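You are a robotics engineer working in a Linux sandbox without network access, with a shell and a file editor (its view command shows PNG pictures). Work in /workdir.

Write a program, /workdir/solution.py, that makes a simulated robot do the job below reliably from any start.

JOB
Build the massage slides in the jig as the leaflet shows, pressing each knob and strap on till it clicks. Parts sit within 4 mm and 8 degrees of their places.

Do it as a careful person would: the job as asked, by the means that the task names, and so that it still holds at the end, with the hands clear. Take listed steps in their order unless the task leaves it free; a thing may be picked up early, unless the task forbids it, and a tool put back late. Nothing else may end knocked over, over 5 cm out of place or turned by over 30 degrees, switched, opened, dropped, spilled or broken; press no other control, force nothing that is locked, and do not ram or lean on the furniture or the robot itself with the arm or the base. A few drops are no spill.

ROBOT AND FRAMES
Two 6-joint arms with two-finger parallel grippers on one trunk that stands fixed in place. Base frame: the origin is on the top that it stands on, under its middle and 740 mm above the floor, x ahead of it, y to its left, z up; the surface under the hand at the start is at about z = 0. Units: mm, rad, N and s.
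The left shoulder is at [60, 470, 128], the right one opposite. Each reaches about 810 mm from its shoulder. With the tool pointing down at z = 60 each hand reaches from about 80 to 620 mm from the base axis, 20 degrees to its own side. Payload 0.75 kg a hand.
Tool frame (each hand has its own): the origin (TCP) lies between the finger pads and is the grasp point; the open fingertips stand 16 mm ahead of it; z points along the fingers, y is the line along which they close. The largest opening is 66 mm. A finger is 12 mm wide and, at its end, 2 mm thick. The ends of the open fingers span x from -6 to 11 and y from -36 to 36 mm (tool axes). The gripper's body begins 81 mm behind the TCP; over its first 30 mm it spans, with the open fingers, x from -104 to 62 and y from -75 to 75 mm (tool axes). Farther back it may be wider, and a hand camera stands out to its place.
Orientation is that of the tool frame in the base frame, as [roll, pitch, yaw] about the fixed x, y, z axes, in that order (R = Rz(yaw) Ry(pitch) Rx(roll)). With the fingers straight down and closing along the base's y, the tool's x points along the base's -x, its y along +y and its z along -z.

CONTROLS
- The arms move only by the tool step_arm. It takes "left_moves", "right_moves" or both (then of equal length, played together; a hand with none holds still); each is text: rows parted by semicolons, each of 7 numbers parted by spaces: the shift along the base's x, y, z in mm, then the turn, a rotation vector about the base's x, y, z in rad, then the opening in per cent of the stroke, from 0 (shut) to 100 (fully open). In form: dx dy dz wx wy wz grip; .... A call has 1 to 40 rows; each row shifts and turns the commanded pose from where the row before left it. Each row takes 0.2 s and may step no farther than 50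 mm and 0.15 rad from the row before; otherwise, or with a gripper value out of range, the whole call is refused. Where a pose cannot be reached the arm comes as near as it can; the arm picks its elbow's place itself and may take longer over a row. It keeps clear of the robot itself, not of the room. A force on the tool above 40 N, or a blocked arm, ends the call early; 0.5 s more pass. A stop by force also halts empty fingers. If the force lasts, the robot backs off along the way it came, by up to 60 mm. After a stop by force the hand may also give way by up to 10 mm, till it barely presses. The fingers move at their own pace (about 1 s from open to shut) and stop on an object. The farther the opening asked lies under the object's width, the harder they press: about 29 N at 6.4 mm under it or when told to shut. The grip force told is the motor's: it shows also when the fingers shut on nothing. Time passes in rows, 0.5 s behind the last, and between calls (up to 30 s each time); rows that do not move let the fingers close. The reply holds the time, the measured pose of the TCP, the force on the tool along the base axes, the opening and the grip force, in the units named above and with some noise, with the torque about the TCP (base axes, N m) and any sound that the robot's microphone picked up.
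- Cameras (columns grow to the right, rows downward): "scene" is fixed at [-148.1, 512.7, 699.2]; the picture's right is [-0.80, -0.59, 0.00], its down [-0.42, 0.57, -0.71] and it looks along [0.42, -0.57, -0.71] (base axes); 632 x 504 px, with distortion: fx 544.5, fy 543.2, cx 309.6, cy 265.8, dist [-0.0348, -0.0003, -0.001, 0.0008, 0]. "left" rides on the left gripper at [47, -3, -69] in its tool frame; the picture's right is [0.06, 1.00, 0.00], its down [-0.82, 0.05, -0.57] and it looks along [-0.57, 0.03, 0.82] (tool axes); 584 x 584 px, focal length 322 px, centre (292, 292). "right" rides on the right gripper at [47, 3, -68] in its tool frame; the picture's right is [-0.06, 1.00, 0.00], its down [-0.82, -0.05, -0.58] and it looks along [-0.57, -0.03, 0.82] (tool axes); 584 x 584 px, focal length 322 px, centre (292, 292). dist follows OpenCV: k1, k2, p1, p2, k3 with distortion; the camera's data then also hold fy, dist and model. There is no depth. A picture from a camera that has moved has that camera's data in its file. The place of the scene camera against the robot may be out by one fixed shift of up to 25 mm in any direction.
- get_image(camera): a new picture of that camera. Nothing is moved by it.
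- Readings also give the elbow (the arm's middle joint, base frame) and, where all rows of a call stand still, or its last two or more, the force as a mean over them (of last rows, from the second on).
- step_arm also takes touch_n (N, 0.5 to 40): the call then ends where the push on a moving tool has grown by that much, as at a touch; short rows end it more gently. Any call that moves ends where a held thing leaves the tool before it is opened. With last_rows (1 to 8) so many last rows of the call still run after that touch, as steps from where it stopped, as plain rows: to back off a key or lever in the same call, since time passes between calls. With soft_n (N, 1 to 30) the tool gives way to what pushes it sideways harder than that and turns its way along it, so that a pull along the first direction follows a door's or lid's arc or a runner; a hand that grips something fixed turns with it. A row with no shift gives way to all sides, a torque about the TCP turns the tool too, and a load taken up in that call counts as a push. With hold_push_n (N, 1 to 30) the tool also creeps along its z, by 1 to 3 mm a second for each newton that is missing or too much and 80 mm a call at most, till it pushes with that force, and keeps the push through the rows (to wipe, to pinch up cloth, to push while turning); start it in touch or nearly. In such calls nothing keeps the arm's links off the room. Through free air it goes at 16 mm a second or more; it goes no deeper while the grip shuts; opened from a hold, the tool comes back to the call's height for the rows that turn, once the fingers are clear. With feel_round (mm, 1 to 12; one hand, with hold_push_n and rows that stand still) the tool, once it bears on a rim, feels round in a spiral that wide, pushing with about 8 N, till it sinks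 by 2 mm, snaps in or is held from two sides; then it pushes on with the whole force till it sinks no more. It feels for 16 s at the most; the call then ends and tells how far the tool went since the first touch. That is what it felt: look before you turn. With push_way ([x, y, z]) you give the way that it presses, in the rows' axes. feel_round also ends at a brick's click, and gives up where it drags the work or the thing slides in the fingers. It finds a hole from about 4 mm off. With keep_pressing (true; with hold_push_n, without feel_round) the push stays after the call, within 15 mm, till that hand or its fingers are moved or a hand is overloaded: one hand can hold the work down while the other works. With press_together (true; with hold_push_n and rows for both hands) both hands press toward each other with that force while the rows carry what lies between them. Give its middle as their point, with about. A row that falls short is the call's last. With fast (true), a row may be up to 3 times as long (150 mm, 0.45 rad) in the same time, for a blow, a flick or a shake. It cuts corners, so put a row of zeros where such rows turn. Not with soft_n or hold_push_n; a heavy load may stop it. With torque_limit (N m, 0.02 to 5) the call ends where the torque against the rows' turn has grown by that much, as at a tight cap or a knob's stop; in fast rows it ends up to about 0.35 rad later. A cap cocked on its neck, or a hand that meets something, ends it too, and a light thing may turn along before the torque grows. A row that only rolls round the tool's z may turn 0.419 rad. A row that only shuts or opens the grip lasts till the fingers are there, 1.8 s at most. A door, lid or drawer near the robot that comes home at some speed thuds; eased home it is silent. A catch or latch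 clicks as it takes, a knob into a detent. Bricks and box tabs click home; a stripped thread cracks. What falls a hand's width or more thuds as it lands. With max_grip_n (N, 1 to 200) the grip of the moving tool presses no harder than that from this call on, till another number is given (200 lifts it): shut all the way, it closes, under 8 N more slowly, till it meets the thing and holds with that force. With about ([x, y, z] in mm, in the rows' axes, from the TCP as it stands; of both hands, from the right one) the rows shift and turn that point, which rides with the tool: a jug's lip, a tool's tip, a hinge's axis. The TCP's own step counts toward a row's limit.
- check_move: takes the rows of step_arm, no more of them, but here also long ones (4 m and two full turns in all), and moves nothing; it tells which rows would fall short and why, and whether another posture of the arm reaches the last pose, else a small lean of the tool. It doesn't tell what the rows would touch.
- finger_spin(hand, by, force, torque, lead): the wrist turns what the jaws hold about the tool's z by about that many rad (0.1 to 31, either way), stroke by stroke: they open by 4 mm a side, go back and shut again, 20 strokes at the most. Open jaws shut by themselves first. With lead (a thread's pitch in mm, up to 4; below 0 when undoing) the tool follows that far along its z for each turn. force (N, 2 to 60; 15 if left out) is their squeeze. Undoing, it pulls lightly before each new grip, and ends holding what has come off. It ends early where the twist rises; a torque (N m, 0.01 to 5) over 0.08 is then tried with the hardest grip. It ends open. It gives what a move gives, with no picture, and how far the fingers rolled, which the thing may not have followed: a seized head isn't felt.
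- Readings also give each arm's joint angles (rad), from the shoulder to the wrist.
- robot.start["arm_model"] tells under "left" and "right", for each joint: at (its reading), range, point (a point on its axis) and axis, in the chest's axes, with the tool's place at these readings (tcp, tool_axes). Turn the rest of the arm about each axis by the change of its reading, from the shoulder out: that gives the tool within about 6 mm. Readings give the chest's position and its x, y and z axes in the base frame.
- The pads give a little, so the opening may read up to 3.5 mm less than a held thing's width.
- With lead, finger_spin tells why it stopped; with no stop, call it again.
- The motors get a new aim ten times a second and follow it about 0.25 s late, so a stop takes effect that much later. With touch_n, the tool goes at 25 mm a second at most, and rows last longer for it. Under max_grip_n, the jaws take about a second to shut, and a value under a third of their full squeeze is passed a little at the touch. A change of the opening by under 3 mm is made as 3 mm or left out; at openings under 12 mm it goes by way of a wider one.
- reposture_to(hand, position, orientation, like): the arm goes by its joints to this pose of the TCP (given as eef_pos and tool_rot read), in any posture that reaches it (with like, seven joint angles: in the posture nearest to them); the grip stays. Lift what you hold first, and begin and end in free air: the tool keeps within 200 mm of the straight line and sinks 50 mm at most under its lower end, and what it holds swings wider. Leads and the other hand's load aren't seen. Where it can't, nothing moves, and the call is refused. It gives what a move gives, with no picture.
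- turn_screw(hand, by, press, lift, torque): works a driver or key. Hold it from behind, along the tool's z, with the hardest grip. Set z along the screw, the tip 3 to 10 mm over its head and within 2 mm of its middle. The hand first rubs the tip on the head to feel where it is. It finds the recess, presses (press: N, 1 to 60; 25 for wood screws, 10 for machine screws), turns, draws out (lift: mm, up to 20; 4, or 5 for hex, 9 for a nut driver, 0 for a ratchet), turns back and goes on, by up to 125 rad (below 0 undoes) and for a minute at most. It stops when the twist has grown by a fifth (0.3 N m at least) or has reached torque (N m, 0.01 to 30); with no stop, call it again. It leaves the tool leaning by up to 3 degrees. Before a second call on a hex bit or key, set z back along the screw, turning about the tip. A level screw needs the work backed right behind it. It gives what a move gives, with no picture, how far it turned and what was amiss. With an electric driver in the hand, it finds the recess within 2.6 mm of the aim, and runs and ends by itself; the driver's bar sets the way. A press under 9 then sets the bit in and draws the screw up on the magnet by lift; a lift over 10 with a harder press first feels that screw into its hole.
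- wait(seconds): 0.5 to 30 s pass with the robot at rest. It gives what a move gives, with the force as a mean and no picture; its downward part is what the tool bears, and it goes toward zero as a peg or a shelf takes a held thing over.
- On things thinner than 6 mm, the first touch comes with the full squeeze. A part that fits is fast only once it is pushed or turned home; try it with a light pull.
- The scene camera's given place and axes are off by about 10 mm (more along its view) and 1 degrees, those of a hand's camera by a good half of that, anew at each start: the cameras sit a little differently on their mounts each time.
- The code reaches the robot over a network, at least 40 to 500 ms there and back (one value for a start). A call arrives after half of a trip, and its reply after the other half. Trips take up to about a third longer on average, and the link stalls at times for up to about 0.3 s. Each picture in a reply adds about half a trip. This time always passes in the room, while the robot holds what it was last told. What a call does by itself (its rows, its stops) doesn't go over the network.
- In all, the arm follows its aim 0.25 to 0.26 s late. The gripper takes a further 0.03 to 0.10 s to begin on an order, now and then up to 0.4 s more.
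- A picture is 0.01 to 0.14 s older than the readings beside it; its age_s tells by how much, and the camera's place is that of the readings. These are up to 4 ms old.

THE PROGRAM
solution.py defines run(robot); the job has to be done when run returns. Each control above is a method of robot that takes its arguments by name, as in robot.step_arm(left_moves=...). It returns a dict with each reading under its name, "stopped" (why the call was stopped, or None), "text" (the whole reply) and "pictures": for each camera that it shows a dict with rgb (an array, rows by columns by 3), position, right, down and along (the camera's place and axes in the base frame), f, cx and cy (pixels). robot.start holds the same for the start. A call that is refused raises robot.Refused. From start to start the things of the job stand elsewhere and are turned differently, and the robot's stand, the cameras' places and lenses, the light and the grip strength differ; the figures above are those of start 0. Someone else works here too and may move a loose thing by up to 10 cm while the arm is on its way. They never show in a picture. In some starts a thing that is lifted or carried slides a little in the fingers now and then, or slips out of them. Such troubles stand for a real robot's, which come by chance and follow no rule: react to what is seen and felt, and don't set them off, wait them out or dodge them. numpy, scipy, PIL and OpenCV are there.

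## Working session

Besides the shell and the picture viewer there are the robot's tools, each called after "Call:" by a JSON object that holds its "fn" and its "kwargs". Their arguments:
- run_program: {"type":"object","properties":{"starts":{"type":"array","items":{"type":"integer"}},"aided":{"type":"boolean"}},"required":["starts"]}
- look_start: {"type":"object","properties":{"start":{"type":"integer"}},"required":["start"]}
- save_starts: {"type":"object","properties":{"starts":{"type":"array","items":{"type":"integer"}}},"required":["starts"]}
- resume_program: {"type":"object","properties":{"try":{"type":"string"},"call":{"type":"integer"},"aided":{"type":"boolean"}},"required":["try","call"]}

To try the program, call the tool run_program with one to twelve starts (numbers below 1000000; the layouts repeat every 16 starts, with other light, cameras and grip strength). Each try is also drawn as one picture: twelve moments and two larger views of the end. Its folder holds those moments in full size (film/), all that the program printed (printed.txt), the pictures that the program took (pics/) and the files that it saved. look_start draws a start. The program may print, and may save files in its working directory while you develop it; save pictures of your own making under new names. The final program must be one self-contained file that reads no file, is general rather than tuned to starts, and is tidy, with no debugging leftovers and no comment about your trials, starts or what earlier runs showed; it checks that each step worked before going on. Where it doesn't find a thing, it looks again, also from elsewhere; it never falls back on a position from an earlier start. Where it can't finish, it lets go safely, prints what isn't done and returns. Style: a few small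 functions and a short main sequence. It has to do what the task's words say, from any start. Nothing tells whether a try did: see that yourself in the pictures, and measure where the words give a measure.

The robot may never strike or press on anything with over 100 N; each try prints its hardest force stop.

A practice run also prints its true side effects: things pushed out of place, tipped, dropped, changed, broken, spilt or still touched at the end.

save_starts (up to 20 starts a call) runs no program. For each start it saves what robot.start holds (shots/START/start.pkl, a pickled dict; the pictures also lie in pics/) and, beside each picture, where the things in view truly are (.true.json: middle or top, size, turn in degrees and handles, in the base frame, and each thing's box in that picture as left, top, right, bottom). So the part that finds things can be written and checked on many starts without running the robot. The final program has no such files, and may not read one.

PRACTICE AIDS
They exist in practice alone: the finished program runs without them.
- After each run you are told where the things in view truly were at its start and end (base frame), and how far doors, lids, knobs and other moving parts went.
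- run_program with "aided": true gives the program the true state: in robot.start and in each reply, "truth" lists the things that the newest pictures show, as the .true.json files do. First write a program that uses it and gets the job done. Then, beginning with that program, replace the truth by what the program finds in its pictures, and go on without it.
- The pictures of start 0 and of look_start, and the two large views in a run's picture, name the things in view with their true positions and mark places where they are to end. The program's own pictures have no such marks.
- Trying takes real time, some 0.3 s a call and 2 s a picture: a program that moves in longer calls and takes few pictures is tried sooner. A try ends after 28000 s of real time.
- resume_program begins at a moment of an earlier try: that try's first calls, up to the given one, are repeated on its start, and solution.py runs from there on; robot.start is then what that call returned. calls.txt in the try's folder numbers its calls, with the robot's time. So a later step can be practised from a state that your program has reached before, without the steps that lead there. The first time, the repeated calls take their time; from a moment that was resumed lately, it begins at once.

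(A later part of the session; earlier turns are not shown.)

View /workdir/tmp/m.png

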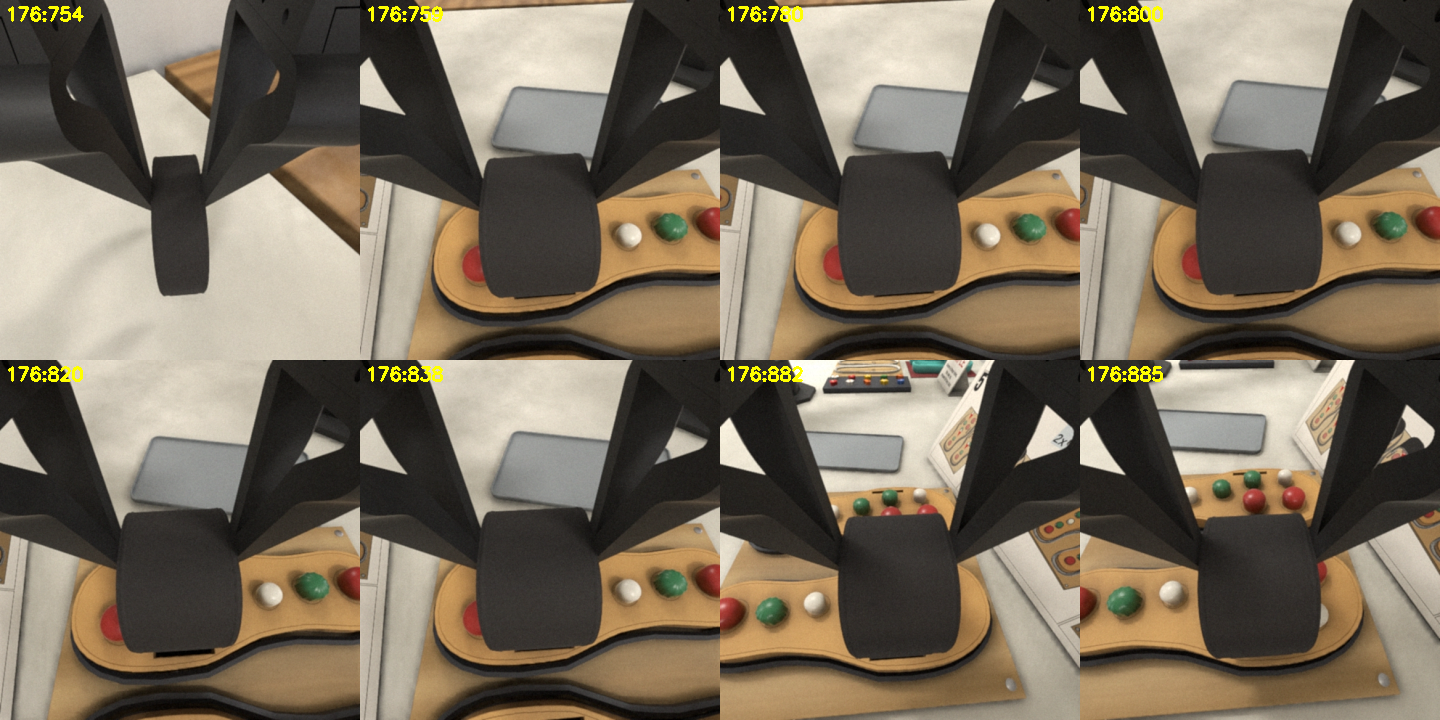

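```bash
cd /workdir && cmp solution.py tmp/final_v4.py && echo SAME && wc solution.py && python3 -m py_compile solution.py && grep -nE "open\(|pickle|truth|imwrite|np\.save|np\.load|TODO|DEBUG|start [0-9]+|trial" solution.py; sed -n 1,330p solution.py
```

```text
SAME
 1655 10825 81131 solution.py
"""Builds the two massage slides in their jig: the soles, then the red, green and white knobs, then the straps.

Everything is found with the hand cameras, by fitting models of the things to the pictures, and the arms' errors are
calibrated on the jig. Each part is looked at before it is taken, measured in the fingers, lined up with its place in
one picture and pressed until it clicks. A part that has gone is searched for. Lengths are in mm, poses are 4 x 4
matrices in the base frame. The main sequence is run(), at the end.
"""
import re
from collections import namedtuple
from contextlib import suppress
from copy import copy
from itertools import product

import cv2
import numpy as np
from scipy import ndimage, optimize
from scipy.spatial.transform import Rotation

# ---------------------------------------------------------------- geometry (all of it also takes stacks of poses)

X, Y, Z = range(3)


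def rot(axis, angle):
    R = np.zeros(np.shape(angle) + (3, 3))
    i, j = (axis + 1) % 3, (axis + 2) % 3
    R[..., axis, axis] = 1
    R[..., i, i] = R[..., j, j] = np.cos(angle)
    R[..., j, i], R[..., i, j] = np.sin(angle), -np.sin(angle)
    return R


def turn(vec):
    return Rotation.from_rotvec(vec).as_matrix()


def turn_of(R):
    return Rotation.from_matrix(R).as_rotvec()


def frame(p=(0, 0, 0), R=np.eye(3)):
    T = np.zeros(np.broadcast_shapes(np.shape(p)[:-1], np.shape(R)[:-2]) + (4, 4))
    T[..., :3, :3], T[..., :3, 3], T[..., 3, 3] = R, p, 1
    return T


def inv(T):
    return np.linalg.inv(T)


def apply(T, pts):
    shift = T[:3, 3] if T.ndim == 2 else T[..., None, :3, 3]
    return np.asarray(pts, float) @ np.swapaxes(T[..., :3, :3], -1, -2) + shift


def nudge(x):
    """The pose for a shift and a rotation vector."""
    return frame(x[..., :3], turn(x[..., 3:]))


def gap(A, B):
    """The shift and turn that lead from pose A to pose B, in A's axes."""
    D = inv(A) @ B
    return np.concatenate([D[..., :3, 3], turn_of(D[..., :3, :3])], -1)


def raised(T, height):
    return frame((0, 0, height)) @ T


def yaw_of(T):
    return np.arctan2(T[..., 1, 0], T[..., 0, 0])


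def norm(v):
    return np.linalg.norm(v, axis=-1)


def tool_down(yaw, lean=0.0):
    """Fingers down; the camera looks toward `yaw`; a positive lean swings it toward the vertical."""
    return rot(Z, yaw) @ rot(Y, lean) @ np.diag([-1.0, 1.0, -1.0])


# ---------------------------------------------------------------- arm kinematics

UPPER_ARM, FOREARM, HAND = 305.9, 300.0, 199.7
SHOULDER = {'left': np.array([60.0, 470.0, 128.0]), 'right': np.array([60.0, -470.0, 128.0])}
WRIST_TO_TOOL = np.array([[0, 0, 1.0], [0, 1.0, 0], [-1.0, 0, 0]])


def forward(side, q):
    """Tool pose for joints (waist, upper-arm rise, elbow bend, forearm roll, wrist bend, wrist roll)."""
    upper = rot(Z, q[..., 0]) @ rot(Y, -q[..., 1])
    fore = upper @ rot(Y, q[..., 2])
    hand = fore @ rot(X, q[..., 3]) @ rot(Y, q[..., 4]) @ rot(X, q[..., 5])
    return frame(SHOULDER[side] + UPPER_ARM * upper[..., 0] + FOREARM * fore[..., 0] + HAND * hand[..., 0],
                 hand @ WRIST_TO_TOOL)


def inverse(side, T):
    """Joints for a tool pose, with the elbow up; for a pose that is too far, those of the straight arm."""
    hand = T[..., :3, :3] @ WRIST_TO_TOOL.T
    d = T[..., :3, 3] - HAND * hand[..., 0] - SHOULDER[side]
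    c = np.clip((norm(d) ** 2 - UPPER_ARM ** 2 - FOREARM ** 2) / (2 * UPPER_ARM * FOREARM), -1, 1)
    waist, bend = np.arctan2(d[..., 1], d[..., 0]), np.arccos(c)
    rise = np.arctan2(d[..., 2], norm(d[..., :2])) + np.arctan2(FOREARM * np.sin(bend), UPPER_ARM + FOREARM * c)
    W = rot(Y, rise - bend) @ rot(Z, -waist) @ hand
    return np.stack([waist, rise, bend, np.arctan2(W[..., 1, 0], -W[..., 2, 0]),
                     np.arccos(np.clip(W[..., 0, 0], -1, 1)), np.arctan2(W[..., 0, 1], W[..., 0, 2])], -1)


# ---------------------------------------------------------------- pictures and model fitting

BRIGHT, DARK, WARM = (1 / 3, 1 / 3, 1 / 3), (-1 / 3, -1 / 3, -1 / 3), (1, 0, -1)
ANY_CHANGE = np.eye(3) - 0.2
TONES = {       # conditions on a pixel's shares of red, green and blue, on its brightness and on that around it
    'tan': lambda r, g, b, v, around: [(r - b - 0.27) / 0.1, (g - 0.75) / 0.08, (r - g - 0.05) / 0.05],
    'dark': lambda r, g, b, v, around: [(85 - v) / 20, (0.35 - abs(r - b)) / 0.1],
    'red': lambda r, g, b, v, around: [(r - g - 0.6) / 0.2, (0.25 - g + b) / 0.1],
    'green': lambda r, g, b, v, around: [(g - r - 0.3) / 0.15],
    'white': lambda r, g, b, v, around: [(0.04 - b + r) / 0.04, (0.2 - r + b) / 0.05, (v - 120) / 25, (v - around) / 4],
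    'tray': lambda r, g, b, v, around: [(b - r - 0.06) / 0.04, (0.4 - b + r) / 0.1, (v - 75) / 15, (175 - v) / 15]}
Fit = namedtuple('Fit', 'pose share count weight shot')


class Shot:
    """A hand camera's picture, balanced so that the table looks grey, with the camera's pose in the base frame."""

    def __init__(self, pic, arm, q):
        self.arm, self.q, self.opening, self.raw = arm, q, arm.opening, pic['rgb']
        self.f, self.centre = pic['f'], np.array([pic['cx'], pic['cy']]) - 0.5
        self.develop()

    def develop(self):
        """Apply what is known by now about the arm and its camera."""
        self.tool = self.arm.true_pose(self.q)
        self.pose = self.tool @ self.arm.mount
        self.free = np.ones(self.raw.shape[:2], np.uint8)
        for s in (-1, 1):
            corners = self.pixels(self.tool, finger_points(self.opening, s)).astype(np.int32)
            cv2.fillConvexPoly(self.free, cv2.convexHull(corners), 0)
        self.free = cv2.erode(self.free, np.ones((7, 7), np.uint8), borderValue=0)
        self.rgb = self.raw / np.float32(self.arm.white)
        self.rgb *= 185 / np.percentile(self.rgb[self.free > 0][::7].mean(1), 80)

    def without(self, shapes, tones=()):
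        """The same picture with some (solid, pose) and some tones left out."""
        other = copy(self)
        masks = [solid.mask(self, T) for solid, T in shapes] + [self.tone(name) > 0 for name in tones]
        hidden = sum(masks, np.zeros_like(self.free))
        other.free = self.free * (cv2.dilate(hidden, np.ones((7, 7), np.uint8)) == 0)
        return other

    def tone(self, name):
        """How far each pixel is of that tone, from -1 to 1; 0 where the fingers are in the way."""
        rgb = cv2.GaussianBlur(self.rgb, (0, 0), 1.0)
        v = rgb.mean(2)
        around = ndimage.uniform_filter(v, int(28 * self.f / self.pose[2, 3]))
        conditions = TONES[name](*np.moveaxis(rgb, 2, 0) / (v + 8), v, around)
        return (np.clip(np.min(conditions, 0), -1, 1) * self.free).astype(np.float32)

    def pixels(self, T, pts):
        """Pixels of points given in the frame T."""
        p = apply(inv(self.pose) @ T, pts)
        return np.clip(p[..., :2] / np.maximum(p[..., 2:], 1.0) * self.f + self.centre, -3e3, 3e3)

    def at(self, image, uv, border=cv2.BORDER_REPLICATE):
        uv = uv.astype(np.float32)
        return cv2.remap(image, uv[..., 0], uv[..., 1], cv2.INTER_LINEAR, borderMode=border)

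    def sees(self, uv):
        u, v = np.moveaxis(np.rint(uv).astype(int).clip(0, np.array(self.free.shape[::-1]) - 1), -1, 0)
        return self.free[v, u] > 0

    def on_plane(self, uv, z):
        ray = self.pose[:3, :3] @ np.r_[(np.asarray(uv) - self.centre) / self.f, 1]
        return self.pose[:3, 3] + ray * (z - self.pose[2, 3]) / min(ray[2], -1e-3)

    def from_above(self, image, z, xs, ys):
        """The image as it would lie on the level z, on a grid of x (rows) and y (columns)."""
        pts = np.stack(np.broadcast_arrays(xs[:, None], ys[None], z), -1)
        return self.at(image, self.pixels(np.eye(4), pts), cv2.BORDER_CONSTANT)


class Solid:
    """A closed surface, given as a grid of points that wraps round in both directions."""

    def __init__(self, grid, spacing=2.5):
        self.grid = g = np.asarray(grid, float)
        self.quads = np.stack([g, np.roll(g, -1, 0), np.roll(g, (-1, -1), (0, 1)), np.roll(g, -1, 1)], 2)
        self.normals = np.cross(self.quads[:, :, 2] - self.quads[:, :, 0], self.quads[:, :, 3] - self.quads[:, :, 1])
        self.spacing = spacing

    def mask(self, shot, T):
        mask = np.zeros(shot.free.shape, np.uint8)
        ahead = (apply(inv(shot.pose) @ T, self.quads)[..., 2] > 20).any(2)
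        for quad in (shot.pixels(T, self.quads[ahead & (norm(self.normals) > 1e-6)]) * 8).astype(np.int32):
            cv2.fillConvexPoly(mask, quad, 1, shift=3)
        return mask

    def contour(self, shot, T):
        """Points and tangents of the outline as seen, running so that the inside is on the first side."""
        eye = (inv(T) @ shot.pose)[:3, 3]
        front = ((eye - self.quads.mean(2)) * self.normals).sum(2) > 1e-9
        a, b = [], []
        for axis in (0, 1):
            edge = front != np.roll(front, 1, axis)
            a.append(self.grid[edge])
            b.append(np.roll(self.grid, -1, 1 - axis)[edge])
        a, b = np.vstack(a), np.vstack(b)
        pts, tangents = along_segments(a, b, self.spacing)
        uv, normal = image_normals(shot, T, pts, tangents)
        mask = self.mask(shot, T)
        first, second = (shot.at(mask, (uv + s * normal)[None])[0] > 0 for s in (-2, 2))
        keep = first != second
        return pts[keep], (tangents * np.where(first, 1, -1)[:, None])[keep]


def along_segments(a, b, spacing):
    count = np.ceil(np.linalg.norm(b - a, axis=1) / spacing - 0.05).astype(int)
    i = np.repeat(np.arange(len(a)), count)
    t = (np.arange(len(i)) - np.repeat(np.cumsum(count) - count, count) + 0.5) / count[i]
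    d = (b - a)[i]
    return a[i] + t[:, None] * d, d / np.linalg.norm(d, axis=1)[:, None]


def along_loop(loop, spacing):
    return along_segments(loop, np.roll(loop, -1, 0), spacing)


def image_normals(shot, T, pts, tangents):
    """Pixels and unit normals; the normals point outward for a loop that runs anticlockwise as seen."""
    uv = shot.pixels(T, pts)
    d = shot.pixels(T, pts + 0.1 * tangents) - uv
    return uv, np.c_[-d[:, 1], d[:, 0]] / (np.linalg.norm(d, axis=1)[:, None] + 1e-9)


def find_marks(shot, T, pts, tangents, weights, is_line, reach):
    """Look across each model point for a dark line, or for an edge where the weighted colour falls outward.

    With a matrix of weights, any change of colour counts as an edge."""
    uv, normal = image_normals(shot, T, pts, tangents)
    seen = shot.sees(uv - 3 * normal) & shot.sees(uv + 3 * normal)
    pts, uv, normal = pts[seen], uv[seen], normal[seen]
    if not len(pts):
        return pts, uv, normal, np.zeros(0, bool)
    step = np.arange(-reach - 4, reach + 4.1, 0.5)
    line = uv[:, None] + step[None, :, None] * normal[:, None]
    side = (normal[:, ::-1] * [1, -1])[:, None]
    rgb = sum(shot.at(shot.rgb, line + k * side) for k in (-1, 0, 1)) / 3
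    level = ndimage.maximum_filter1d(rgb.mean(2), 11, axis=1) + 10
    tone = rgb @ np.float32(weights)
    slope = ndimage.gaussian_filter1d(tone, 2.0, axis=1, order=2 if is_line else 1)
    signal = (norm(slope) if slope.ndim == 3 else slope if is_line else -slope) / level
    if is_line:
        before, after = (np.roll(tone, k, 1) - tone for k in (-6, 6))
        signal *= ndimage.maximum_filter1d(np.minimum(before, after) > 0.35 * np.maximum(before, after), 3, axis=1)
    weak = 0.0015 if is_line else 0.008
    signal = (signal * shot.sees(line))[:, 7:-7]
    i = np.clip((signal * (1 - 0.4 * (step[7:-7] / reach) ** 2)).argmax(1), 1, signal.shape[1] - 2)
    rows = np.arange(len(pts))
    for _ in range(2):
        i = np.clip(i + np.sign(signal[rows, i + 1] - signal[rows, i - 1]).astype(int)
                    * (np.maximum(signal[rows, i + 1], signal[rows, i - 1]) > signal[rows, i]), 1, signal.shape[1] - 2)
    a, b, c = (signal[rows, i + k] for k in (-1, 0, 1))
    shift = step[7:-7][i] + 0.25 * np.clip((a - c) / np.minimum(a - 2 * b + c, -1e-9), -1, 1)
    return pts, uv + shift[:, None] * normal, normal, (b >= a) & (b >= c) & (b > weak)


def fit(shot, T, marks, leeway, reaches, axes=np.eye(3)):
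    """Refine the pose T of a model. `leeway` holds the spread allowed in shift along and turn about `axes`.

    Gives the pose, the share of the visible marks that agree with it, how many do, and how firmly they fix it."""
    start = T
    root = np.kron(np.eye(2), T[:3, :3].T @ axes) / leeway
    stiff = root @ root.T
    for reach in reaches:
        found = [find_marks(shot, T, *m, reach) for m in marks(shot, T) if len(m[0])]
        if sum(f[3].sum() for f in found) < 6:
            return Fit(start, 0.0, 0, None, shot)
        pts, goal, normal, ok = (np.concatenate(x) for x in zip(*found))
        for scale in reach * np.array([0.6, 0.35, 0.2, 0.15]):
            C = inv(shot.pose) @ T
            p = apply(C, pts)
            miss = ((goal - shot.pixels(T, pts)) * normal).sum(1)
            g = np.c_[normal, -(normal * p[:, :2]).sum(1) / p[:, 2]] * shot.f / p[:, 2:] @ C[:3, :3]
            J = np.c_[g, np.cross(pts, g)]
            w = ok / (1 + (miss / (scale + 0.2)) ** 2) ** 2 / (1 + reach / 4) ** 2
            weight = J.T @ (w[:, None] * J) + stiff
            T = T @ nudge(np.linalg.solve(weight, J.T @ (w * miss) - stiff @ gap(start, T)))
    good = ok & (abs(miss) < np.maximum(1.2, 0.7 * shot.f / p[:, 2]))
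    return Fit(T, good.mean(), int(good.sum()), weight, shot)


def search(shots, probes, near, spread, yaws, cell, count=1):
    """Slide and turn a pattern over the table. `probes` holds (tone, points on one level, weight).

    Gives the best few (score, pose); a pattern that is wholly in view and right scores 1."""
    half = int(max(norm(pts[:, :2]).max() for _, pts, _ in probes) / cell) + 1
    steps = cell * np.arange(-half - spread // cell, half + spread // cell + 1)
    tones = {name: [np.dstack([s.tone(name), s.free]) for s in shots] for name in {p[0] for p in probes}}
    views = [sum(s.from_above(tone, pts[0, 2], near[0] + steps, near[1] + steps) for s, tone in zip(shots, tones[name]))
             for name, pts, _ in probes]
    views = [view[..., 0] / np.maximum(view[..., 1], 1) for view in views]
    scores = np.zeros((len(yaws), len(steps) - 2 * half, len(steps) - 2 * half), np.float32)
    for (k, yaw), (view, (_, pts, weight)) in product(enumerate(yaws), zip(views, probes)):
        kernel = np.zeros((2 * half + 1,) * 2, np.float32)
        np.add.at(kernel, tuple((np.rint(pts @ rot(Z, yaw).T / cell).astype(int) + half).T[:2]), weight / len(pts))
        scores[k] += cv2.matchTemplate(view, kernel, cv2.TM_CCORR)
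    scores /= sum(abs(p[2]) for p in probes)
    best, found = scores.max(0), []
    for _ in range(count):
        i, j = np.unravel_index(best.argmax(), best.shape)
        place = (near[0] + steps[half + i], near[1] + steps[half + j], 0)
        found.append((float(best[i, j]), frame(place, rot(Z, yaws[scores[:, i, j].argmax()]))))
        best[np.hypot(*np.ogrid[-i:len(best) - i, -j:len(best) - j]) < half] = -1
    return found


# ---------------------------------------------------------------- the parts

MIRROR = {'right': 1, 'left': -1}

# A right sole, seen from above with the toe toward +y; its origin lies in its top face.
SOLE_HEIGHT = 22.0
PEGS = [(0, -94.5, 'red'), (0, -58.5, 'green'), (-4, -24.5, 'white'), (4, 8.5, 'green'),
        (-17, 42.5, 'red'), (17, 42.5, 'green'), (-16, 83.5, 'red'), (18, 79.5, 'white')]
RING_RADIUS = {'red': 13.86, 'green': 11.6, 'white': 9.86}
SLOT_X, SLOT_Y, SLOT_HALF = 36.45, 40.5, (2.47, 20.45)
SEAM = np.array([
```

```bash
cd /workdir && sed -n 330,800p solution.py
```

```text
SEAM = np.array([
    (0, -118.5), (9.9, -117.9), (19, -113.9), (24.8, -105.9), (28, -96.4), (28.9, -86.5), (28.2, -76.5),
    (27.2, -66.6), (26.5, -56.6), (26.1, -46.6), (27.1, -36.7), (28.3, -26.8), (29.7, -16.9), (32, -7.2),
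    (34.9, 2.4), (37.9, 11.9), (41, 21.4), (42.6, 31.3), (42.9, 41.2), (43.1, 51.2), (42.6, 61.2), (41.4, 71.1),
    (39.4, 80.9), (36.3, 90.4), (31.5, 99.2), (25.2, 106.9), (17.3, 112.9), (8, 116.4), (-1.9, 117.4),
    (-11.9, 116.8), (-21.3, 113.6), (-29.3, 107.7), (-35.3, 99.7), (-39.3, 90.6), (-41.7, 80.9), (-42.9, 71),
    (-43.4, 61), (-43.2, 51), (-42.8, 41), (-42.1, 31.1), (-40.2, 21.3), (-36.9, 11.9), (-33.6, 2.5), (-30.3, -7),
    (-27.9, -16.7), (-26.6, -26.6), (-25.8, -36.5), (-25.1, -46.5), (-25.6, -56.5), (-26.7, -66.4),
    (-27.9, -76.3), (-28.4, -86.3), (-27.7, -96.3), (-24.7, -105.8), (-19, -113.8), (-9.9, -117.8)])

SOLE_BLOCKS = np.array([((-x, heel, -SOLE_HEIGHT), (x, toe, 0))
                        for x, heel, toe in ((20, -121, 121), (32, -108, 108), (39, -5, 98), (46, 12, 88))])


def sole_loop(foot, grow=0.0, z=0.0):
    """The printed seam of a sole, anticlockwise, moved outward by `grow`."""
    p = (SEAM * [MIRROR[foot], 1])[::MIRROR[foot]]
    d = np.roll(p, -1, 0) - np.roll(p, 1, 0)
    p = p + grow * d[:, ::-1] * [1, -1] / np.linalg.norm(d, axis=1)[:, None]
    return np.c_[p, np.full(len(p), z)]


def box_loop(x, y, half, z=0.0):
    return np.array([(x + a * half[0], y + b * half[1], z) for a, b in ((-1, -1), (1, -1), (1, 1), (-1, 1))])


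def circle(x, y, radius, count=28):
    a = np.arange(count) * 2 * np.pi / count
    return (np.c_[x + radius * np.cos(a), y + radius * np.sin(a), 0 * a], np.c_[-np.sin(a), np.cos(a), 0 * a])


def joined(parts):
    return tuple(np.vstack(x) for x in zip(*parts))


def moved(pts, x=0.0, y=0.0, z=0.0):
    return np.asarray(pts, float) + (x, y, z)


# The jig; its origin lies in the middle of the board's top, and its axes are those of the soles in it.
JIG_HEIGHT, JIG_HALF, POCKET_X = 10.0, (124.6, 134.0), 55.4
RIMS = [Solid([moved(sole_loop(foot, grow, z), POCKET_X * MIRROR[foot])
               for grow, z in ((4.2, 0), (4.2, 6.6), (10.2, 6.6), (10.2, 0))], 5) for foot in MIRROR]

JIG_BLOCKS = [((-125, -135, -JIG_HEIGHT), (125, 135, 0))] + [
    block * (1, 1, 0) + ((x - 7, -7, 0), (x + 7, 7, 6.6)) for x in (-POCKET_X, POCKET_X) for block in SOLE_BLOCKS]


def both_pockets(grow, z):
    return np.vstack([moved(sole_loop(foot, grow, z), POCKET_X * MIRROR[foot]) for foot in MIRROR])


JIG_PROBES = [('dark', both_pockets(7.2, 15), 2), ('dark', both_pockets(-8, 10), -1), ('tan', both_pockets(-12, 10), 1),
              ('tan', along_loop(box_loop(0, 0, (140, 150)), 10)[0], -1)]


def far_side(shot, T, pts, tangents):
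    """The part of a top face's edge that is turned away from the camera, so that no wall shows beside it."""
    far = np.cross(pts - (inv(T) @ shot.pose)[:3, 3], tangents)[:, 2] > 0
    return pts[far], tangents[far]


def jig_marks(shot, T):
    board = far_side(shot, T, *along_loop(box_loop(0, -0.6, JIG_HALF), 8))
    return [(*rim.contour(shot, T), DARK, False) for rim in RIMS] + [(*board, WARM, False)]


# The leaflet stands on its lower edge and leans back; its origin lies under the middle of that edge.
LEAFLET_FACE = frame(R=rot(X, np.radians(60)))
LEAFLET_PROBES = [('tan', apply(LEAFLET_FACE, [(x + dx, up, 0) for x in xs for dx in dxs]), weight)
                  for up, xs, dxs, weight in ((70, (-150, -50, 50, 150), (-25, -10, 10, 25), 1),
                                              (200, (-150, -50, 50, 150), (-25, -10, 10, 25), 1),
                                              (70, (-200, -100, 0, 100, 200, -250, 250), (0,), -0.8),
                                              (200, (-200, -100, 0, 100, 200, -250, 250), (0,), -0.8),
                                              (140, (-150, -50, 50, 150), (-25, 0, 25), -0.4))]


def leaflet_marks(shot, T):
    """The lines between the leaflet's pictures."""
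    a = [(x, 14, 0) for x in range(-200, 201, 100)] + [(-200, up, 0) for up in (14, 144, 275)]
    b = [(x, 275, 0) for x in range(-200, 201, 100)] + [(200, up, 0) for up in (14, 144, 275)]
    return [(*along_segments(apply(LEAFLET_FACE, a), apply(LEAFLET_FACE, b), 8), BRIGHT, True)]


# ---------------------------------------------------------------- the arms

FULL_OPENING = 66.0
JOINT_LOW = np.array([-1.58, 0.25, 0.3, -2.9, 0.3, -2.93])      # the waist is counted outward, away from the trunk
JOINT_HIGH = np.array([2.9, 3.0, 2.8, 2.9, 2.1, 2.93])
JOINT_STIFFNESS = 1000 * np.array([150.0, 350, 450, 60, 80, 60])


class Trouble(Exception):
    """A step did not work."""


def persist(action, *arguments):
    """Try an action with one argument after the other, until it goes without trouble."""
    for argument in arguments[:-1]:
        with suppress(Trouble):
            return action(argument)
    return action(arguments[-1])


def pose_in(reply, side):
    roll, pitch, yaw = reply[side + '_tool_rot']
    return frame(reply[side + '_eef_pos'], rot(Z, yaw) @ rot(Y, pitch) @ rot(X, roll))


def camera_in(pic):
    u, _, v = np.linalg.svd(np.array([pic['right'], pic['down'], pic['along']]).T)
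    return frame(pic['position'], u @ v)


def finger_points(opening, s):
    """Corners of one finger in the tool frame: its tip first, then points along its long edges."""
    p = np.array([(8.1, 0, 16), (-1.7, 0, 16), (8.1, 1.5, 16), (-15.9, 3.9, -24), (14, 15.1, -14),
                  (-24, 6, -47), (19, 5.5, -40), (20, 29, -44), (-24, 60, -47), (17, 45, -30)], float)
    return (p + [0, opening / 2, 0]) * [1, s, 1]


def finger_marks(opening):
    edges = []
    for s in (-1, 1):
        near, far, outer, far_base, outer_base = finger_points(opening, s)[:5]
        a, b = np.array([far_base, far, outer]), np.array([far, near, outer + 0.6 * (outer_base - outer)])
        edges.append(along_segments(*(b, a)[::s], 1.0))
    return lambda shot, T: [(*joined(edges), DARK, False)]


class Arm:
    """One arm. Poses given to it and taken from it are true ones: the errors of its readings are allowed for."""

    def __init__(self, robot, side):
        self.robot, self.side = robot, side
        self.errors = np.zeros(12)      # six joint offsets, then a shift and turn of the tool
        self.shoulder_way = 0.0         # the direction in which the shoulder last turned
        self.sightings, self.sounds, self.white, self.grip = [], [], np.ones(3), FULL_OPENING
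        self.read(robot.start)
        self.take_aim()
        self.mount = self.stated_mount = inv(pose_in(robot.start, side)) @ camera_in(robot.start['pictures'][side])

    def listen(self, reply):
        """Note the sounds of parts that snap on or pop off."""
        self.sounds += re.findall(r'\b(snap|pop)\b', reply['text'])

    def read(self, reply):
        self.listen(reply)
        self.reply = reply
        self.q = inverse(self.side, pose_in(reply, self.side))
        self.opening = reply[self.side + '_grip_width']
        self.force = np.array(reply[self.side + '_contact_force'])

    def take_aim(self):
        """Make the pose that was last read the commanded one, which is not known at the start and after a stop."""
        self.aim, self.sag = self.q.copy(), np.zeros(6)
        place, angles, joints = (self.reply[self.side + key] for key in ('_eef_pos', '_tool_rot', '_joint angles'))
        try:
            self.read(self.robot.reposture_to(hand=self.side, position=place, orientation=angles, like=joints))
            self.adrift = False
        except self.robot.Refused:
            self.adrift = True

    @property
    def bears(self):
        """Whether the hand is pressing down on something."""
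        return self.force[2] > 12

    def true_pose(self, q, errors=None):
        errors = self.errors if errors is None else errors
        return forward(self.side, q + errors[:6]) @ nudge(errors[6:])

    @property
    def pose(self):
        return self.true_pose(self.q)

    def joints(self, T):
        """Joint readings that put the tool at T."""
        return inverse(self.side, T @ inv(nudge(self.errors[6:]))) - self.errors[:6]

    def slack(self, T):
        """How far the joints stay from their limits at T; below 0 it is out of reach."""
        q = self.joints(T) * (-MIRROR[self.side], 1, 1, 1, 1, 1)
        return np.minimum(q - JOINT_LOW, JOINT_HIGH - q).min(-1)

    def resting_band(self, q):
        """Middle and half width of the range in which each joint comes to rest, counted from its aim."""
        lever = (UPPER_ARM * np.cos(q[1]) + FOREARM * np.cos(q[1] - q[2])) / 1000
        middle = np.array([0, 0.009 - 0.067 * lever, 0.002, 0, 0, 0])
        half = np.array([0.0015, 0.001 + 0.04 * lever, 0.005, 0.0015, 0.003, 0.0015])
        return middle + self.sag, half

    def rows_to(self, aim):
        """Shifts and turns that lead on to a joint aim, each short enough for one row."""
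        start, swing = self.aim, abs(aim - self.aim)
        way = norm(forward(self.side, aim)[:3, 3] - forward(self.side, start)[:3, 3])
        count = int(max(way / 30, swing.sum() / 0.14, swing[:3].sum() / 0.07)) + 1
        poses = forward(self.side, np.linspace(start, aim, count + 1))
        self.aim = aim
        return [[*(b[:3, 3] - a[:3, 3]), *turn_of(b[:3, :3] @ a[:3, :3].T)] for a, b in zip(poses, poses[1:])]

    def send(self, aims, hold=1, **options):
        """Command a series of joint aims, then hold still for some rows. False if the arm was stopped."""
        steps = [step for aim in aims for step in self.rows_to(aim)] + [[0] * 6] * hold
        rows = [step + [100 * self.grip / FULL_OPENING] for step in steps]
        for i in range(0, len(rows), 40):
            text = '; '.join(' '.join('%.6f' % v for v in row) for row in rows[i:i + 40])
            reply = self.robot.step_arm(**{self.side + '_moves': text}, **options)
            self.read(reply)
            if reply['stopped'] or options or 'out of reach' in reply['text']:
                self.aim, self.adrift = self.q.copy(), True
                if not reply['stopped']:
                    self.take_aim()
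                return False
        return True

    def follow(self, path, learn=True):
        """Run through joint positions, aiming past each by what gravity and friction will hold back."""
        aims, last, aim = [], self.q, self.aim
        for q in path:
            middle, half = self.resting_band(q)
            way = np.where(abs(q - last) > 0.0007, np.sign(q - last), 0)
            aim = np.where(way != 0, q - middle + way * half, np.clip(aim, q - middle - half, q - middle + half))
            aims.append(aim)
            last, self.shoulder_way = q, way[1] or self.shoulder_way
        done = self.send(aims)
        if done and learn and not self.bears:
            self.sag += 0.8 * np.where(way != 0, self.q - last, 0).clip(-0.02, 0.02)
        return done

    def steer(self, T, point=(2.5, 0, 16)):
        """Joints for a small move to T. The shoulder has the most friction: rather than turn it back or by very
        little, the tool is tilted slightly about a point of its own."""
        def tilted(angle):
            about = frame(apply(T, point), rot(Z, q[0]))
            return self.joints(about @ frame(R=rot(Y, angle)) @ inv(about) @ T)

        q = self.joints(T)
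        if abs(q[1] - self.q[1]) > 0.015 or (q[1] - self.q[1]) * self.shoulder_way > 0.004:
            return q
        angle = 0.01 * (self.q[1] - q[1]) / (tilted(0.01)[1] - q[1])
        return tilted(angle) if abs(angle) < 0.02 else q

    def line(self, A, B, step=20):
        """Joint positions on the straight way from A to B."""
        shift, swing = B[:3, 3] - A[:3, 3], turn_of(B[:3, :3] @ A[:3, :3].T)
        t = np.linspace(0, 1, int(max(norm(shift) / step, norm(swing) / 0.1)) + 2)[1:, None]
        return self.joints(frame(A[:3, 3] + shift * t, turn(swing * t) @ A[:3, :3]))

    def arc(self, A, B):
        """Joint positions on an even way of the joints from A to B, with the tool kept from dipping."""
        a, b = self.joints(A), self.joints(B)
        q = np.linspace(a, b, int(max(abs(b - a).sum() / 0.13, abs(b - a)[:3].sum() / 0.06)) + 2)[1:]
        T = self.true_pose(q)
        T[:, 2, 3] = np.linspace(A[2, 3], B[2, 3], len(q) + 1)[1:]
        return np.where(self.slack(T)[:, None] > 0, self.joints(T), q)

    def run(self, path, within):
        """Follow a path and settle at its end, or on whatever the hand comes down on just before."""
        goal = self.true_pose(path[-1])
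        if self.slack(goal) < -0.08:
            raise Trouble('the %s arm cannot reach its goal' % self.side)
        for _ in range(7):
            if not self.follow(path):
                raise Trouble('the %s arm was stopped (%s)' % (self.side, self.reply['stopped'] or 'out of reach'))
            if self.bears:
                return self.relax()
            if norm(gap(self.pose, goal)[:3]) <= within:
                return
            path = [self.steer(goal)]

    def move(self, T, within=4.0):
        self.run(self.line(self.pose, T), within)

    def push(self, force):
        """Press down harder by that force, by aiming each joint as far as it will give."""
        lever = (forward(self.side, self.q + 1e-4 * np.eye(6)) - forward(self.side, self.q))[:, 2, 3] / 1e-4
        return self.send([self.aim - force * lever / JOINT_STIFFNESS], hold=2)

    def relax(self):
        """Stop pressing, and stay in place."""
        self.follow([self.q], learn=False)

        self.grip = opening
        self.send([], hold=4)

    def look(self):
        reply = self.robot.get_image(camera=self.side)
        self.listen(reply)
        pic = reply['pictures'][self.side]
        return Shot(pic, self, inverse(self.side, camera_in(pic) @ inv(self.stated_mount)))

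    def learn_camera(self, shots):
        """Find where the camera sits against the open fingers, and what the table's colour looks like to it."""
        pixels = np.vstack([s.raw[:200:4, ::4].reshape(-1, 3) for s in shots]).astype(float)
        level = pixels.mean(1)
        table = (np.ptp(pixels, axis=1) < 0.3 * level) & (level > 0.75 * np.percentile(level, 90))
        self.white = np.median(pixels[table], 0) / 180
        shot = shots[0]
        shot.rgb, shot.free[3:-3, 3:-3] = np.max([s.rgb for s in shots], 0), 1
        marks, reaches = finger_marks(shot.opening), (60, 45, 45, 30, 20, 10, 5, 3, 2)
        found = max((fit(shot, shot.tool @ frame(shift), marks, [10] * 3 + [0.008] * 3, reaches)
                     for shift in product((0, -12, 12), repeat=3)), key=lambda f: f.count)
        if found.share < 0.7:
            raise Trouble('the %s camera does not show its fingers' % self.side)
        self.mount = inv(found.pose) @ shot.pose
        for shot in shots:
            shot.develop()


# A Rest holds poses in which a loose part may lie on a level, the pattern that they show, and the turns to try.
Rest = namedtuple('Rest', 'poses probes yaws')

# A Grip is a tool pose in the part's frame, with the width held, the opening to come with, a cost, the axis along
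# which the part is squashed by it (if any), whether the part can be put in its place by it, and the cosine of the
# largest angle by which the tool may lean in it.
Grip = namedtuple('Grip', 'pose width opening cost squashes final steep', defaults=(None, True, 0.5))

# A Kind tells how many of a thing there are, what room it takes (blocks; balls when it is carried), how it looks
# (solid, marks, rests; the grid to search on, the share of marks that must agree, how far a fit may tilt it) and how
# it is handled (symmetries, grips, the heights over its place from which to look, and that at which it enters).
Kind = namedtuple('Kind', 'name count blocks balls solid marks rests cell least sway symmetries grips hovers entry',
                  defaults=(None,) * 11)


def turns(count, span=2 * np.pi):
    return np.arange(count) * span / count


def fingertips_at(point, R):
    return frame(point, R) @ frame((-2.5, 0, -16))


def slab(low, high):
    middle, half = np.add(low, high) / 2, np.subtract(high, low) / 2
    levels = (0, low[2]), (1, low[2]), (1, high[2]), (0, high[2])
    return Solid([box_loop(*middle[:2], half[:2] * size, z) for size, z in levels])


def sole_grips(foot):
    """Across the waist; the grips that lean far serve only to move a sole on the table."""
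    def across(x, y, z, way, lean):
        return fingertips_at((x * MIRROR[foot], y, z + 5 * abs(lean)), tool_down(way * np.pi / 2, lean))

    return ([Grip(across(0.5, -42, -12, way, lean), 57.5, FULL_OPENING, 6 * abs(lean) + 0.5 * (way < 0), X)
             for way, lean in product((1, -1), (0, -0.25, -0.5))]
            + [Grip(across(0.7, -30, -14, way, lean), 60, FULL_OPENING, 1 + 3 * abs(lean), X, False)
               for way, lean in product((1, -1), (-0.65, -0.35, 0.3, 0.55))])


def sole_kind(foot):
    slots = joined([along_loop(box_loop(s * SLOT_X, SLOT_Y, SLOT_HALF), 2.5) for s in (-1, 1)])
    rings = joined([circle(x * MIRROR[foot], y, RING_RADIUS[colour]) for x, y, colour in PEGS])
    lines = joined([along_loop(sole_loop(foot), 3), rings])
    edge = along_loop(sole_loop(foot, 2.7, -1), 3)

    def marks(shot, T, rough=False):
        if rough:
            return [(*far_side(shot, T, *edge), WARM, False), (*slots, DARK, False)]
        return [(*lines, BRIGHT, True), (*slots, DARK, False)]

    pattern = (sole_loop(foot, -4), 2), (sole_loop(foot, 14), -2), (slots[0] * (0.97, 1, 1), -0.5), (rings[0], 0.5)
    probes = [('tan', moved(pts, z=SOLE_HEIGHT), weight) for pts, weight in pattern]
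    balls = [(x, y, -10, r) for x, y, r in ((0, -105, 16), (-18, -85, 13), (18, -85, 13), (0, -30, 13), (-33, 25, 13),
                                            (33, 25, 13), (-33, 75, 13), (33, 75, 13), (0, 108, 13))]
    solid = Solid([sole_loop(foot, 2.8, z) * (width, 1, 1)
                   for width, z in ((0, 0), (1, 0), (1, -SOLE_HEIGHT), (0, -SOLE_HEIGHT))])
    return Kind(foot + ' sole', 1, SOLE_BLOCKS, balls, solid, marks,
                [Rest([frame((0, 0, SOLE_HEIGHT))], probes, turns(72))], cell=4, least=0.7, sway=0.1,
                symmetries=frame()[None], grips=sole_grips(foot), hovers=(70, 14), entry=7)


def knob_grips(radius):
    """From above; the grips from the side and from below serve to stand a fallen knob up."""
    width, opening = 2 * radius, 2 * radius + 13
    others = ((-0.92, 6, 0), (0.62, 5.5, 0), (np.pi / 2, 5.5, 4), (-np.pi / 2, 5.5, 4),
              (np.pi - 0.92, 6, 2), (np.pi + 0.62, 6, 2), (np.pi, 8, 0))
    return ([Grip(fingertips_at((0, 0, 3.2 + 5 * abs(lean)), tool_down(0, lean)), width, opening, 25 * lean ** 2)
             for lean in (0, -0.2, -0.4)]
            + [Grip(fingertips_at((0, 0, z), tool_down(0, lean)) @ frame((0, 0, deep)), width, opening, 1, final=False)
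               for lean, z, deep in others])


def knob_kind(colour, count, radius, height):
    dome = np.linspace(0, np.pi / 2, 5)
    profile = [(0, 0), (radius - 0.8, 0), (radius, 0.8),
               *zip(radius * np.cos(dome) ** 1.1, height * (0.63 + 0.37 * np.sin(dome) ** 1.1))]
    solid = Solid([moved(circle(0, 0, r, 20)[0], z=z) for r, z in profile], radius / 8)
    hole, around = circle(0, 0, 2.8, 80)

    def marks(shot, T, rough=False):
        """The outline, and the hole if it shows. Seen steeply, a coloured wall mirrors the ground at its foot."""
        steepness = (inv(T) @ shot.pose)[2, 3] / norm(shot.pose[:3, 3] - T[:3, 3])
        pts, tangents = solid.contour(shot, T)
        shows = (pts[:, 2] > 2) | (steepness < 0.925 or colour == 'white')
        outline = [(pts[shows], tangents[shows], ANY_CHANGE, False)]
        return outline + [(hole, -around, DARK, False)] if steepness < -0.4 else outline

    probes = [(colour, moved(circle(0, 0, 0.55 * radius)[0], z=0.8 * height), 1),
              (colour, moved(circle(0, 0, radius + 6)[0], z=0.5 * height), -1)]
    on_its_side = frame((0, 0, radius), rot(Z, turns(12)) @ rot(Y, np.pi / 2)) @ frame((0, 0, -height / 2))
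    rest = Rest([frame(), frame((0, 0, height), rot(X, np.pi)), *on_its_side], probes, [0])
    return Kind(colour + ' knob', count, [((1 - radius, 1 - radius, 0), (radius - 1, radius - 1, height))],
                [(0, 0, height / 2, radius)], solid, marks, [rest], cell=2, least=0.7 if colour == 'white' else 0.55,
                sway=1e-4, symmetries=frame(R=rot(Z, turns(24))), grips=knob_grips(radius), hovers=(28, 12), entry=7)


# A strap as it stands in a sole: its tabs reach down from the origin, which lies in the sole's top face.
TAB_LENGTH, STRAP_HALF, STRAP_TOP = 13.0, 25.8, 56.0
ARCH = np.array([(37.3, 0), (37.0, 12.9), (36.0, 23.0), (34.1, 31.3), (31.4, 37.8), (28.2, 43.1), (24.4, 47.0),
                 (20.3, 49.9), (15.3, 52.0), (9.1, 53.3), (0, 53.7)])
ARCH = np.vstack([ARCH, ARCH[-2::-1] * (-1, 1)])
ALONG_ARCH = np.gradient(ARCH, axis=0)
OUT_OF_ARCH = ALONG_ARCH[:, ::-1] * (1, -1) / norm(ALONG_ARCH)[:, None]


def strap_solid():
    tab = [(36.5, z, 1, 0, thick, wide)
           for z, thick, wide in ((-13, 0, 0), (-13, 1.6, 19), (-11.5, 1.9, 19.35), (0, 1.9, 19.35))]
    cuts = (tab + [(*p, *n, 2.3, STRAP_HALF) for p, n in zip(ARCH, OUT_OF_ARCH)]
            + [(-x, z, -1, 0, thick, wide) for x, z, _, _, thick, wide in tab[::-1]])
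    corners = (1, 1), (1, -1), (-1, -1), (-1, 1)
    return Solid([[(x + i * thick * nx, j * wide, z + i * thick * nz) for i, j in corners]
                  for x, z, nx, nz, thick, wide in cuts])


def strap_rests():
    """A strap lies on its edge, stands on its tabs, or rests on its back."""
    def wall(grow, y):
        legs = [(s * (36.5 + grow), z) for s in (-1, 1) for z in (-10, -4, 6)]
        return np.insert(np.vstack([ARCH + grow * OUT_OF_ARCH, legs]), 1, y, axis=1)

    def across(x, z):
        return np.array([(s * x, y, z) for s in (-1, 1) for y in np.linspace(-20, 20, 7)])

    mouth = np.array([(x, 0, z) for x in (-15, 0, 15) for z in (-25, -10, 5, 20)])
    on_edge = ([(wall(0, y), 1) for y in (-20, 0, 22)] + [(wall(16, y), -0.8) for y in (-26, 26)]
               + [(moved(mouth, y=y), -0.5) for y in (-26, 26)])
    upright = ([(across(x, z), 1) for x, z in ((36, -6), (36, 25), (22, 50), (7, 54))]
               + [(along_loop(box_loop(0, 0, (55, 42), z), 10)[0], -1.5) for z in (-13, 50)])
    return [Rest([T], [('dark', apply(T, pts), weight) for pts, weight in pattern], yaws) for T, pattern, yaws in (
        (frame((0, 22, STRAP_HALF), rot(X, np.pi / 2)), on_edge, turns(36)),
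        (frame((0, 0, TAB_LENGTH)), upright, turns(18, np.pi)),
        (frame((0, 0, STRAP_TOP), rot(X, np.pi)), upright, turns(18, np.pi)))]


def strap_grips():
    """Across its top to put it in; by its wall to move it while it lies, and by a leg to stand it up."""
    grips = [Grip(fingertips_at((0, 0, 44 + 5 * abs(lean)), tool_down(0, lean)), 2 * STRAP_HALF, FULL_OPENING,
                  12 * lean ** 2, Y) for lean in (0, -0.2, -0.4)]
    edge_on = rot(X, -np.pi / 2)
    for i, way, lean in product((1, 3, 6, 10, 14, 17, 19), (1, -1), (0, -0.35, -0.7)):
        along = np.arctan2(-ALONG_ARCH[i, 1] * way, ALONG_ARCH[i, 0] * way)
        pose = fingertips_at((ARCH[i, 0], 18, ARCH[i, 1]), edge_on @ tool_down(along, lean)) @ frame((0, 0, 7))
        grips.append(Grip(pose, 4.6, 30, 1 + 2 * abs(lean), final=False, steep=0.7))
    for (way, z), side, lean in product(((-1, 2), (1, 12)), (-1, 1), (-0.9, -0.75, 0.6, 0.75)):
        R = edge_on @ tool_down(way * np.sign(lean) * np.pi / 2, lean)
        grips.append(Grip(fingertips_at((37.1 * side, 11, z), R), 4.6, 24, 1, final=False))
    return grips


def strap_kind():
    solid = strap_solid()
    balls = [(x, y, z, 12) for x, z in ((-33, -1), (33, -1), (-23, 40), (23, 40)) for y in (-14, 14)]
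    return Kind('strap', 2, [((-40, -26, -TAB_LENGTH), (40, 26, STRAP_TOP))], balls, solid,
                lambda shot, T, rough=False: [(*solid.contour(shot, T), DARK, False)], strap_rests(), cell=3,
                least=0.87, sway=0.015, symmetries=frame(R=rot(Z, turns(2))), grips=strap_grips(), hovers=(32, 18),
                entry=TAB_LENGTH)
```

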